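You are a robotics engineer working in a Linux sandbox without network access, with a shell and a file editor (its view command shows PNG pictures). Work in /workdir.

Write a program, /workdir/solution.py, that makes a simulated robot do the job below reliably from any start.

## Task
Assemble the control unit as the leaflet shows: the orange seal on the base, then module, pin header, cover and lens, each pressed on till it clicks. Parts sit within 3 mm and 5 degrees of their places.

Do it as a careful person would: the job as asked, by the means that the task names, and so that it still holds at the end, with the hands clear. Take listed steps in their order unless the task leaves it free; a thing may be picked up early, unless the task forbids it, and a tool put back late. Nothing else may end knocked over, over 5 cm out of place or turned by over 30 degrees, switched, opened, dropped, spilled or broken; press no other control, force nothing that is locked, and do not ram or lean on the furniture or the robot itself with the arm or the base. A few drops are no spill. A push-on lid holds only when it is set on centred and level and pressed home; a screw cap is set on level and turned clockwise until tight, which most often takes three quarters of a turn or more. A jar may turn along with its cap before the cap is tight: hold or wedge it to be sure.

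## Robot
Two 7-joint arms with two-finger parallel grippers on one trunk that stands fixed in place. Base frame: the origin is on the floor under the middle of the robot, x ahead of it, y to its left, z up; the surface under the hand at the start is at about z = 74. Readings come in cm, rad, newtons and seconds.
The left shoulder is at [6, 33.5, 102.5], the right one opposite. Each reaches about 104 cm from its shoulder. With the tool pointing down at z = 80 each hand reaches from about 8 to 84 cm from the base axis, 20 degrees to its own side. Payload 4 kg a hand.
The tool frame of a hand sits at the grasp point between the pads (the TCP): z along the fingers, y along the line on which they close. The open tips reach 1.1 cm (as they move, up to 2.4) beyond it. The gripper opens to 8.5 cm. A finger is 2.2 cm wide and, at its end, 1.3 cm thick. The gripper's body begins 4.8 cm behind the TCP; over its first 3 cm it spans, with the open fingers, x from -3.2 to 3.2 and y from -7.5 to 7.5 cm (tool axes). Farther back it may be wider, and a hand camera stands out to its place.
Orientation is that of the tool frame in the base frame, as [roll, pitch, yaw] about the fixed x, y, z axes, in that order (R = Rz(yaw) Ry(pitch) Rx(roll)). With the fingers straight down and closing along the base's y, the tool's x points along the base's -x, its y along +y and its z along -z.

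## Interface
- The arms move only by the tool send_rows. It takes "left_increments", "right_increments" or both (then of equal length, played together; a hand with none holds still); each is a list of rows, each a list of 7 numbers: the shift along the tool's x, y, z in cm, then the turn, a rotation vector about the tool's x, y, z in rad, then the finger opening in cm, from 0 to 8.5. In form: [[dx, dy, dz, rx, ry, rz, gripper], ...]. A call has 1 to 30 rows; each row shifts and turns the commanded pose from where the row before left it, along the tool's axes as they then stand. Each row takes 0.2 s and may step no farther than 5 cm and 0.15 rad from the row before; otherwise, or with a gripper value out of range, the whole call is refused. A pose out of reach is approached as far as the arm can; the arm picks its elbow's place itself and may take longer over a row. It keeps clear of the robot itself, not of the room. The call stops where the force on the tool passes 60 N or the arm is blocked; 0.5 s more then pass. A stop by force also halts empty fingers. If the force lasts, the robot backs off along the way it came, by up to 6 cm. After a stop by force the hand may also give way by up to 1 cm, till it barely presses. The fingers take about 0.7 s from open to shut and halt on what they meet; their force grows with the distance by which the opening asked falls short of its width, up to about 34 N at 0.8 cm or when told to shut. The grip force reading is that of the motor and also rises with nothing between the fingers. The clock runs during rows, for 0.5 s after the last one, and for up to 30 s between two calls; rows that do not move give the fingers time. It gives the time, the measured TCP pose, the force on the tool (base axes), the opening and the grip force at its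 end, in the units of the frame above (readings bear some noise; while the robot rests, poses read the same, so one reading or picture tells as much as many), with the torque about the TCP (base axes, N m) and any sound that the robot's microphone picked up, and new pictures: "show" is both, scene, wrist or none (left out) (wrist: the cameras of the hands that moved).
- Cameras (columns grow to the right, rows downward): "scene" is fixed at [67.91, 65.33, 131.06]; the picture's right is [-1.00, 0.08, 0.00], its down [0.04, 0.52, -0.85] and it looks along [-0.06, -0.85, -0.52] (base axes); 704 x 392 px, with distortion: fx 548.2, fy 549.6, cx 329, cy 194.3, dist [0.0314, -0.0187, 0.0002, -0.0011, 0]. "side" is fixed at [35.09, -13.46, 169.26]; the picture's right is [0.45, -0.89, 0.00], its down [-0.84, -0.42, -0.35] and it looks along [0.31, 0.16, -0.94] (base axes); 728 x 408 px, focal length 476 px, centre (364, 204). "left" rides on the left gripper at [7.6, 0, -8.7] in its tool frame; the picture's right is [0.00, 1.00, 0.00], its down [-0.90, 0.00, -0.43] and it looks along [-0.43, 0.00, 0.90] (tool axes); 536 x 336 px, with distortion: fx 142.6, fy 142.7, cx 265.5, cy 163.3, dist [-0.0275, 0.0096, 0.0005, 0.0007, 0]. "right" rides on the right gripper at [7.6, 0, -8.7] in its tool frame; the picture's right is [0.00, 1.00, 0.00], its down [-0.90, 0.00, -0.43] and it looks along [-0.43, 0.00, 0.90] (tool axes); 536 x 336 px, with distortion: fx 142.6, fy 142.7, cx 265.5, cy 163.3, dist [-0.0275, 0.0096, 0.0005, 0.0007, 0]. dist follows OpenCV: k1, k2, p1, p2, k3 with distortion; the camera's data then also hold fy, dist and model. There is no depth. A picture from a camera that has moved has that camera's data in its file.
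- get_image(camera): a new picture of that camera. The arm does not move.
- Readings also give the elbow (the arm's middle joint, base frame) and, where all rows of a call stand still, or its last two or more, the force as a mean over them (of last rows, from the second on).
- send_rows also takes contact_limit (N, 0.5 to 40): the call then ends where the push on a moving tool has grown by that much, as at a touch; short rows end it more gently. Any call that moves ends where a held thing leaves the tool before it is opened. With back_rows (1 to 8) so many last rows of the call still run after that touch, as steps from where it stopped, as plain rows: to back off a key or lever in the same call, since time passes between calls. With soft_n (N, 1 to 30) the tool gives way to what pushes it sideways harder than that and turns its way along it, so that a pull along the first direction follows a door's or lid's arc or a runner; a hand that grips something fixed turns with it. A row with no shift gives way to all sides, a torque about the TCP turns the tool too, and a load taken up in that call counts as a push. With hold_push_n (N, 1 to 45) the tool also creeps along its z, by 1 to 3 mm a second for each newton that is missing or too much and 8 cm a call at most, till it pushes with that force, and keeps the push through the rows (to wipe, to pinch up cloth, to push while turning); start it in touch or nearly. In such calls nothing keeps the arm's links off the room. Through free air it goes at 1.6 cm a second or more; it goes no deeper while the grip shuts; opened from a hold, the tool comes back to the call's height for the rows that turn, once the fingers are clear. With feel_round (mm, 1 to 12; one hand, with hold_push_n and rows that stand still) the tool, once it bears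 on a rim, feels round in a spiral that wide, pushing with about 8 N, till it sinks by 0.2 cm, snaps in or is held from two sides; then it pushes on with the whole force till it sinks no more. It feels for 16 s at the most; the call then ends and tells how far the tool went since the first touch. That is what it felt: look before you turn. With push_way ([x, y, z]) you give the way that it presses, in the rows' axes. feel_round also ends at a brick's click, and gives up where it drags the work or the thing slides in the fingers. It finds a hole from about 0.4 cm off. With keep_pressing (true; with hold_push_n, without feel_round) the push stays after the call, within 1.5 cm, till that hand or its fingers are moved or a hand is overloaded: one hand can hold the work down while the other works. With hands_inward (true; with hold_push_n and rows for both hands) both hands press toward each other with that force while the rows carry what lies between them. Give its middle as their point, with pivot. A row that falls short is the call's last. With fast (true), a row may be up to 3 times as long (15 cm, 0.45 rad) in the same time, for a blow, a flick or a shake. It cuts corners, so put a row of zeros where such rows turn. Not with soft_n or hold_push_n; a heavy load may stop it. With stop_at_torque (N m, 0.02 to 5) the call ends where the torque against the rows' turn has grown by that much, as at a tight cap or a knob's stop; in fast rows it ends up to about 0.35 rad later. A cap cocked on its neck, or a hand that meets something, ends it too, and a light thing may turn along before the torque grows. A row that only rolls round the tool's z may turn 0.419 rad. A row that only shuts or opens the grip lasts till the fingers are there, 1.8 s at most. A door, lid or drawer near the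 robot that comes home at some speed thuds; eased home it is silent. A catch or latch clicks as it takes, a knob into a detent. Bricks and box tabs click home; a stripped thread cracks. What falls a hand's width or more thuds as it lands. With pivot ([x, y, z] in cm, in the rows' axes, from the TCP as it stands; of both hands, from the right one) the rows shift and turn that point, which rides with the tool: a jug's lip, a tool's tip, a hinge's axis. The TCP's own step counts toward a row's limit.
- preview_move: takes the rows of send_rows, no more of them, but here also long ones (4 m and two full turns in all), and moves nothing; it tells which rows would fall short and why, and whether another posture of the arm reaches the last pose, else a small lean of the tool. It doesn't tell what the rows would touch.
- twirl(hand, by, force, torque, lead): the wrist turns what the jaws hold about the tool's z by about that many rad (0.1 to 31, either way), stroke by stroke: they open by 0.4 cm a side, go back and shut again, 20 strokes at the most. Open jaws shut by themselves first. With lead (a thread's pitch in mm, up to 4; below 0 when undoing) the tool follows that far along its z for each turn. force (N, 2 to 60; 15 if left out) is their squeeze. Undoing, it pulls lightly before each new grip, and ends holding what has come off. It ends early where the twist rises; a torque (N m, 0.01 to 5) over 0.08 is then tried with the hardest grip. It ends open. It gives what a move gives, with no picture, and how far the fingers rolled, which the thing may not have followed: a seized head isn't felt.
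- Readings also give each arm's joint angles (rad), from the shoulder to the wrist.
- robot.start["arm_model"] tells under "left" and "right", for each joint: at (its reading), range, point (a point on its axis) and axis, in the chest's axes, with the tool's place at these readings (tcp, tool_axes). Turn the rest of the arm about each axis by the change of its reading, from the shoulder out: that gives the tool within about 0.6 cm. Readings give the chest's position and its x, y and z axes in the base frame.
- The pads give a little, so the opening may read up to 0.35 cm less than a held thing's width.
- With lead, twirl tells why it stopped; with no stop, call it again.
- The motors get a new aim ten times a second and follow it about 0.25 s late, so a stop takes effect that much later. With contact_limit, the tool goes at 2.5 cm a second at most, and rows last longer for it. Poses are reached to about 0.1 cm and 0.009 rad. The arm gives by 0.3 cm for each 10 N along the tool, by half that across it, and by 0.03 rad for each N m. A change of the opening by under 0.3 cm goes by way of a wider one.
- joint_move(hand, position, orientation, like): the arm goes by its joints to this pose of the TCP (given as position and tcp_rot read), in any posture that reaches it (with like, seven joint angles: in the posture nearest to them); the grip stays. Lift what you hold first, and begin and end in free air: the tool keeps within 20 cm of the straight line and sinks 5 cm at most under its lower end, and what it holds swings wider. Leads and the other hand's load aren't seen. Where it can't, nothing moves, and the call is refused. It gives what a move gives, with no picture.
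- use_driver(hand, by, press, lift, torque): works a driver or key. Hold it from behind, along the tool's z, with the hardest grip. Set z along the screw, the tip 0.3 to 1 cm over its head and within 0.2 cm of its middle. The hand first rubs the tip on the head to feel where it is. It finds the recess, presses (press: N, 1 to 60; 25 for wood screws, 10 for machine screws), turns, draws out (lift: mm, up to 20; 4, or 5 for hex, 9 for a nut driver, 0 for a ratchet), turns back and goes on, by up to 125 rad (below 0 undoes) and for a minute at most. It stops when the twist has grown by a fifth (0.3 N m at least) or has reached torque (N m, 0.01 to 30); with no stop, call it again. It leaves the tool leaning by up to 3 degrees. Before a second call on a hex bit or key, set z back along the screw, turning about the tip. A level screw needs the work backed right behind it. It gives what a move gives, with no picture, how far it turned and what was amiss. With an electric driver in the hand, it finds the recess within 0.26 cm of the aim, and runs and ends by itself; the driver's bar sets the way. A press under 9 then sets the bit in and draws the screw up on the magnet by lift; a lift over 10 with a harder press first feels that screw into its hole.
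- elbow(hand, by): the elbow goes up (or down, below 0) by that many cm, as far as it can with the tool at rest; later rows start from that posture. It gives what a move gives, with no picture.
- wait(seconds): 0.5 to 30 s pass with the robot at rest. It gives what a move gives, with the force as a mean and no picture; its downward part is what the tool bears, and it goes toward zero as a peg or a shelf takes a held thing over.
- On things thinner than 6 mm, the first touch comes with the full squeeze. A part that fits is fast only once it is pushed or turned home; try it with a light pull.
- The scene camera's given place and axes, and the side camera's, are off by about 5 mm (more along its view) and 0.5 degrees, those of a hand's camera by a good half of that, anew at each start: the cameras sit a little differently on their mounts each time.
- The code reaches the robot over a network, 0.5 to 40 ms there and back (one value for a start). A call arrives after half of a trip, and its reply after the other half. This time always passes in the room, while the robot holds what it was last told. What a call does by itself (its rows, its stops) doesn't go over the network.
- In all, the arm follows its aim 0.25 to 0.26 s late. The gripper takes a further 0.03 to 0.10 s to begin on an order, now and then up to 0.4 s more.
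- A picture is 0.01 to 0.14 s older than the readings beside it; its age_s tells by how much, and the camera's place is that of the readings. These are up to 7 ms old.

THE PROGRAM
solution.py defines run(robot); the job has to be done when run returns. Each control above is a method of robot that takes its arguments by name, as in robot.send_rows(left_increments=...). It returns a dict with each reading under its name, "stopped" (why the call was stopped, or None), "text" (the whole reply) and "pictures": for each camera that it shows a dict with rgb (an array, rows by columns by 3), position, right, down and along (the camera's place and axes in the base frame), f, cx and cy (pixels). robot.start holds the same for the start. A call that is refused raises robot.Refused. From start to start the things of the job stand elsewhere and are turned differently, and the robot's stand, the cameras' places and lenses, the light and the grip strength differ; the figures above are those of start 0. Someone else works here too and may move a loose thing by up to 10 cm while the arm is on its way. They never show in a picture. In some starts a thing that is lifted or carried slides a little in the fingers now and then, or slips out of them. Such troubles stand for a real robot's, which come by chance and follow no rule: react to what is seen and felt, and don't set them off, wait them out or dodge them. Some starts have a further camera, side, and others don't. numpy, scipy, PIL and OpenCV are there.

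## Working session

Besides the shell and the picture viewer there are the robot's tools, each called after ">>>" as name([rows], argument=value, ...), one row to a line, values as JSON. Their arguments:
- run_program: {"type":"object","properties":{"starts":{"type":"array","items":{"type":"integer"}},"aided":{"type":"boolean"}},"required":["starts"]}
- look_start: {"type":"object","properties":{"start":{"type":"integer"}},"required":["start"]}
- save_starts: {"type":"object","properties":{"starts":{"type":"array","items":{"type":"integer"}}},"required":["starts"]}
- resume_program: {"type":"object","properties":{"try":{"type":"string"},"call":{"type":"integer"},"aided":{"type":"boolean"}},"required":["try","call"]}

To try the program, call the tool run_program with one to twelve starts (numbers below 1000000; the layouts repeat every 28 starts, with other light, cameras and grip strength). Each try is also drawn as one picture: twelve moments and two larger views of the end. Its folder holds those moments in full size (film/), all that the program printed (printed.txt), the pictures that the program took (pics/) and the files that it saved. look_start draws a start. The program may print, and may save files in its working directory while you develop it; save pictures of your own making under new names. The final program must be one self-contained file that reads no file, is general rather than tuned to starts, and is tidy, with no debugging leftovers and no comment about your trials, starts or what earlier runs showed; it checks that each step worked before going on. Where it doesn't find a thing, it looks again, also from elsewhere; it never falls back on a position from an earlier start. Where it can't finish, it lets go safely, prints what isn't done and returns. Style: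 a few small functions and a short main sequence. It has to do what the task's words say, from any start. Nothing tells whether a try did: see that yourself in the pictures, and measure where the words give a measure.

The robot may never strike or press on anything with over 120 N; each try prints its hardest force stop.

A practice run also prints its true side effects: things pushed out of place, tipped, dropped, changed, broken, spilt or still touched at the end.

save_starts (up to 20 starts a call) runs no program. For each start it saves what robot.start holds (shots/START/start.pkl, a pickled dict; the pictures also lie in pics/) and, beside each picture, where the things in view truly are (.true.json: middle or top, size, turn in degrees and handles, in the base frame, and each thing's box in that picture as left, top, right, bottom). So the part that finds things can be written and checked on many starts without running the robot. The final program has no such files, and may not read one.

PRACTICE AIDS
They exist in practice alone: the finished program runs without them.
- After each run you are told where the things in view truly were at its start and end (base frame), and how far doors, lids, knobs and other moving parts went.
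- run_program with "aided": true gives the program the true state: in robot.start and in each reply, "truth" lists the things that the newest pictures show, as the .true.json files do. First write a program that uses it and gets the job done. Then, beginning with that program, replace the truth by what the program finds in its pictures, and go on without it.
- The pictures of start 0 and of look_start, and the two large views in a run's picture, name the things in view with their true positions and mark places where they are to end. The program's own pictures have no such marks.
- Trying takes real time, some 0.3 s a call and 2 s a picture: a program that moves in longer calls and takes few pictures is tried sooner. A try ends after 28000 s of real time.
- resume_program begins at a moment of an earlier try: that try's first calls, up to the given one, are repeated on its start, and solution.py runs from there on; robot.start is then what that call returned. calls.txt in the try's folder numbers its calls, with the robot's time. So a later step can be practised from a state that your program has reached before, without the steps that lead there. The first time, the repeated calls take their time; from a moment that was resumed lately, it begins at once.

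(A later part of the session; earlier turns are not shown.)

View /workdir/runs/065_start7104/film.png

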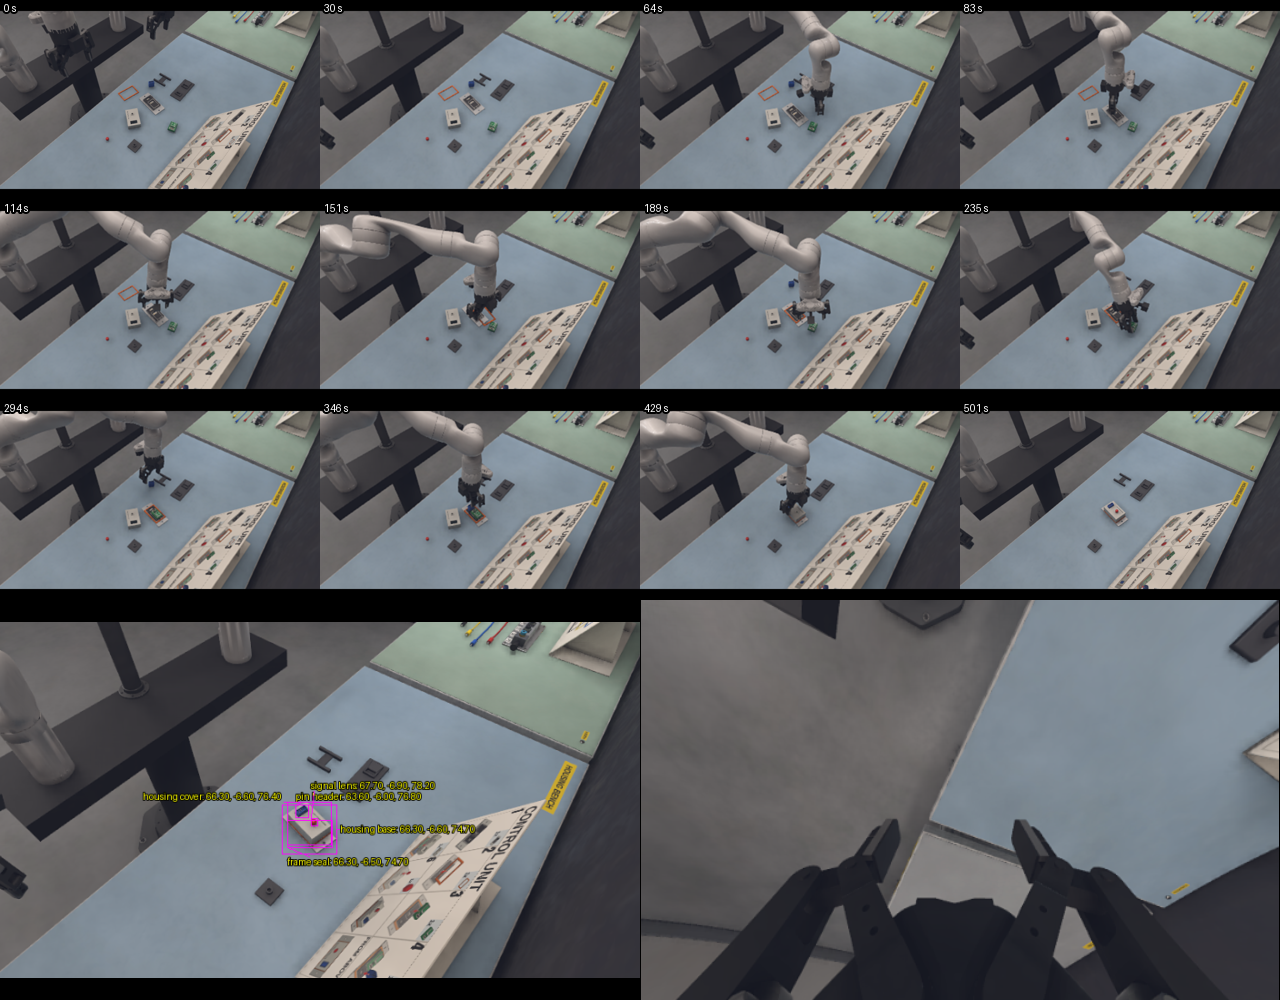

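View /workdir/runs/065_start7099/film.png

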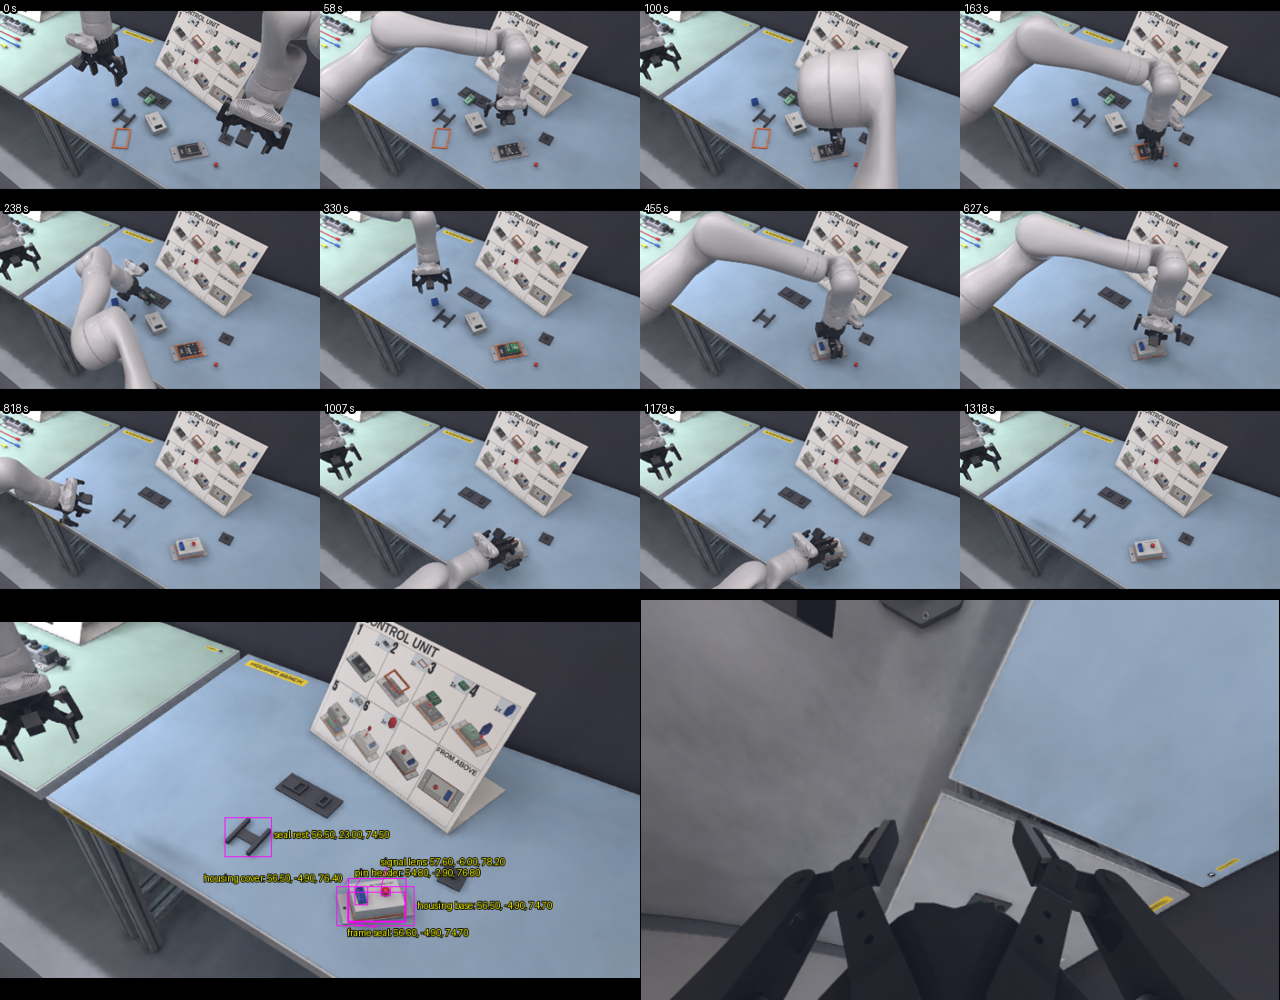

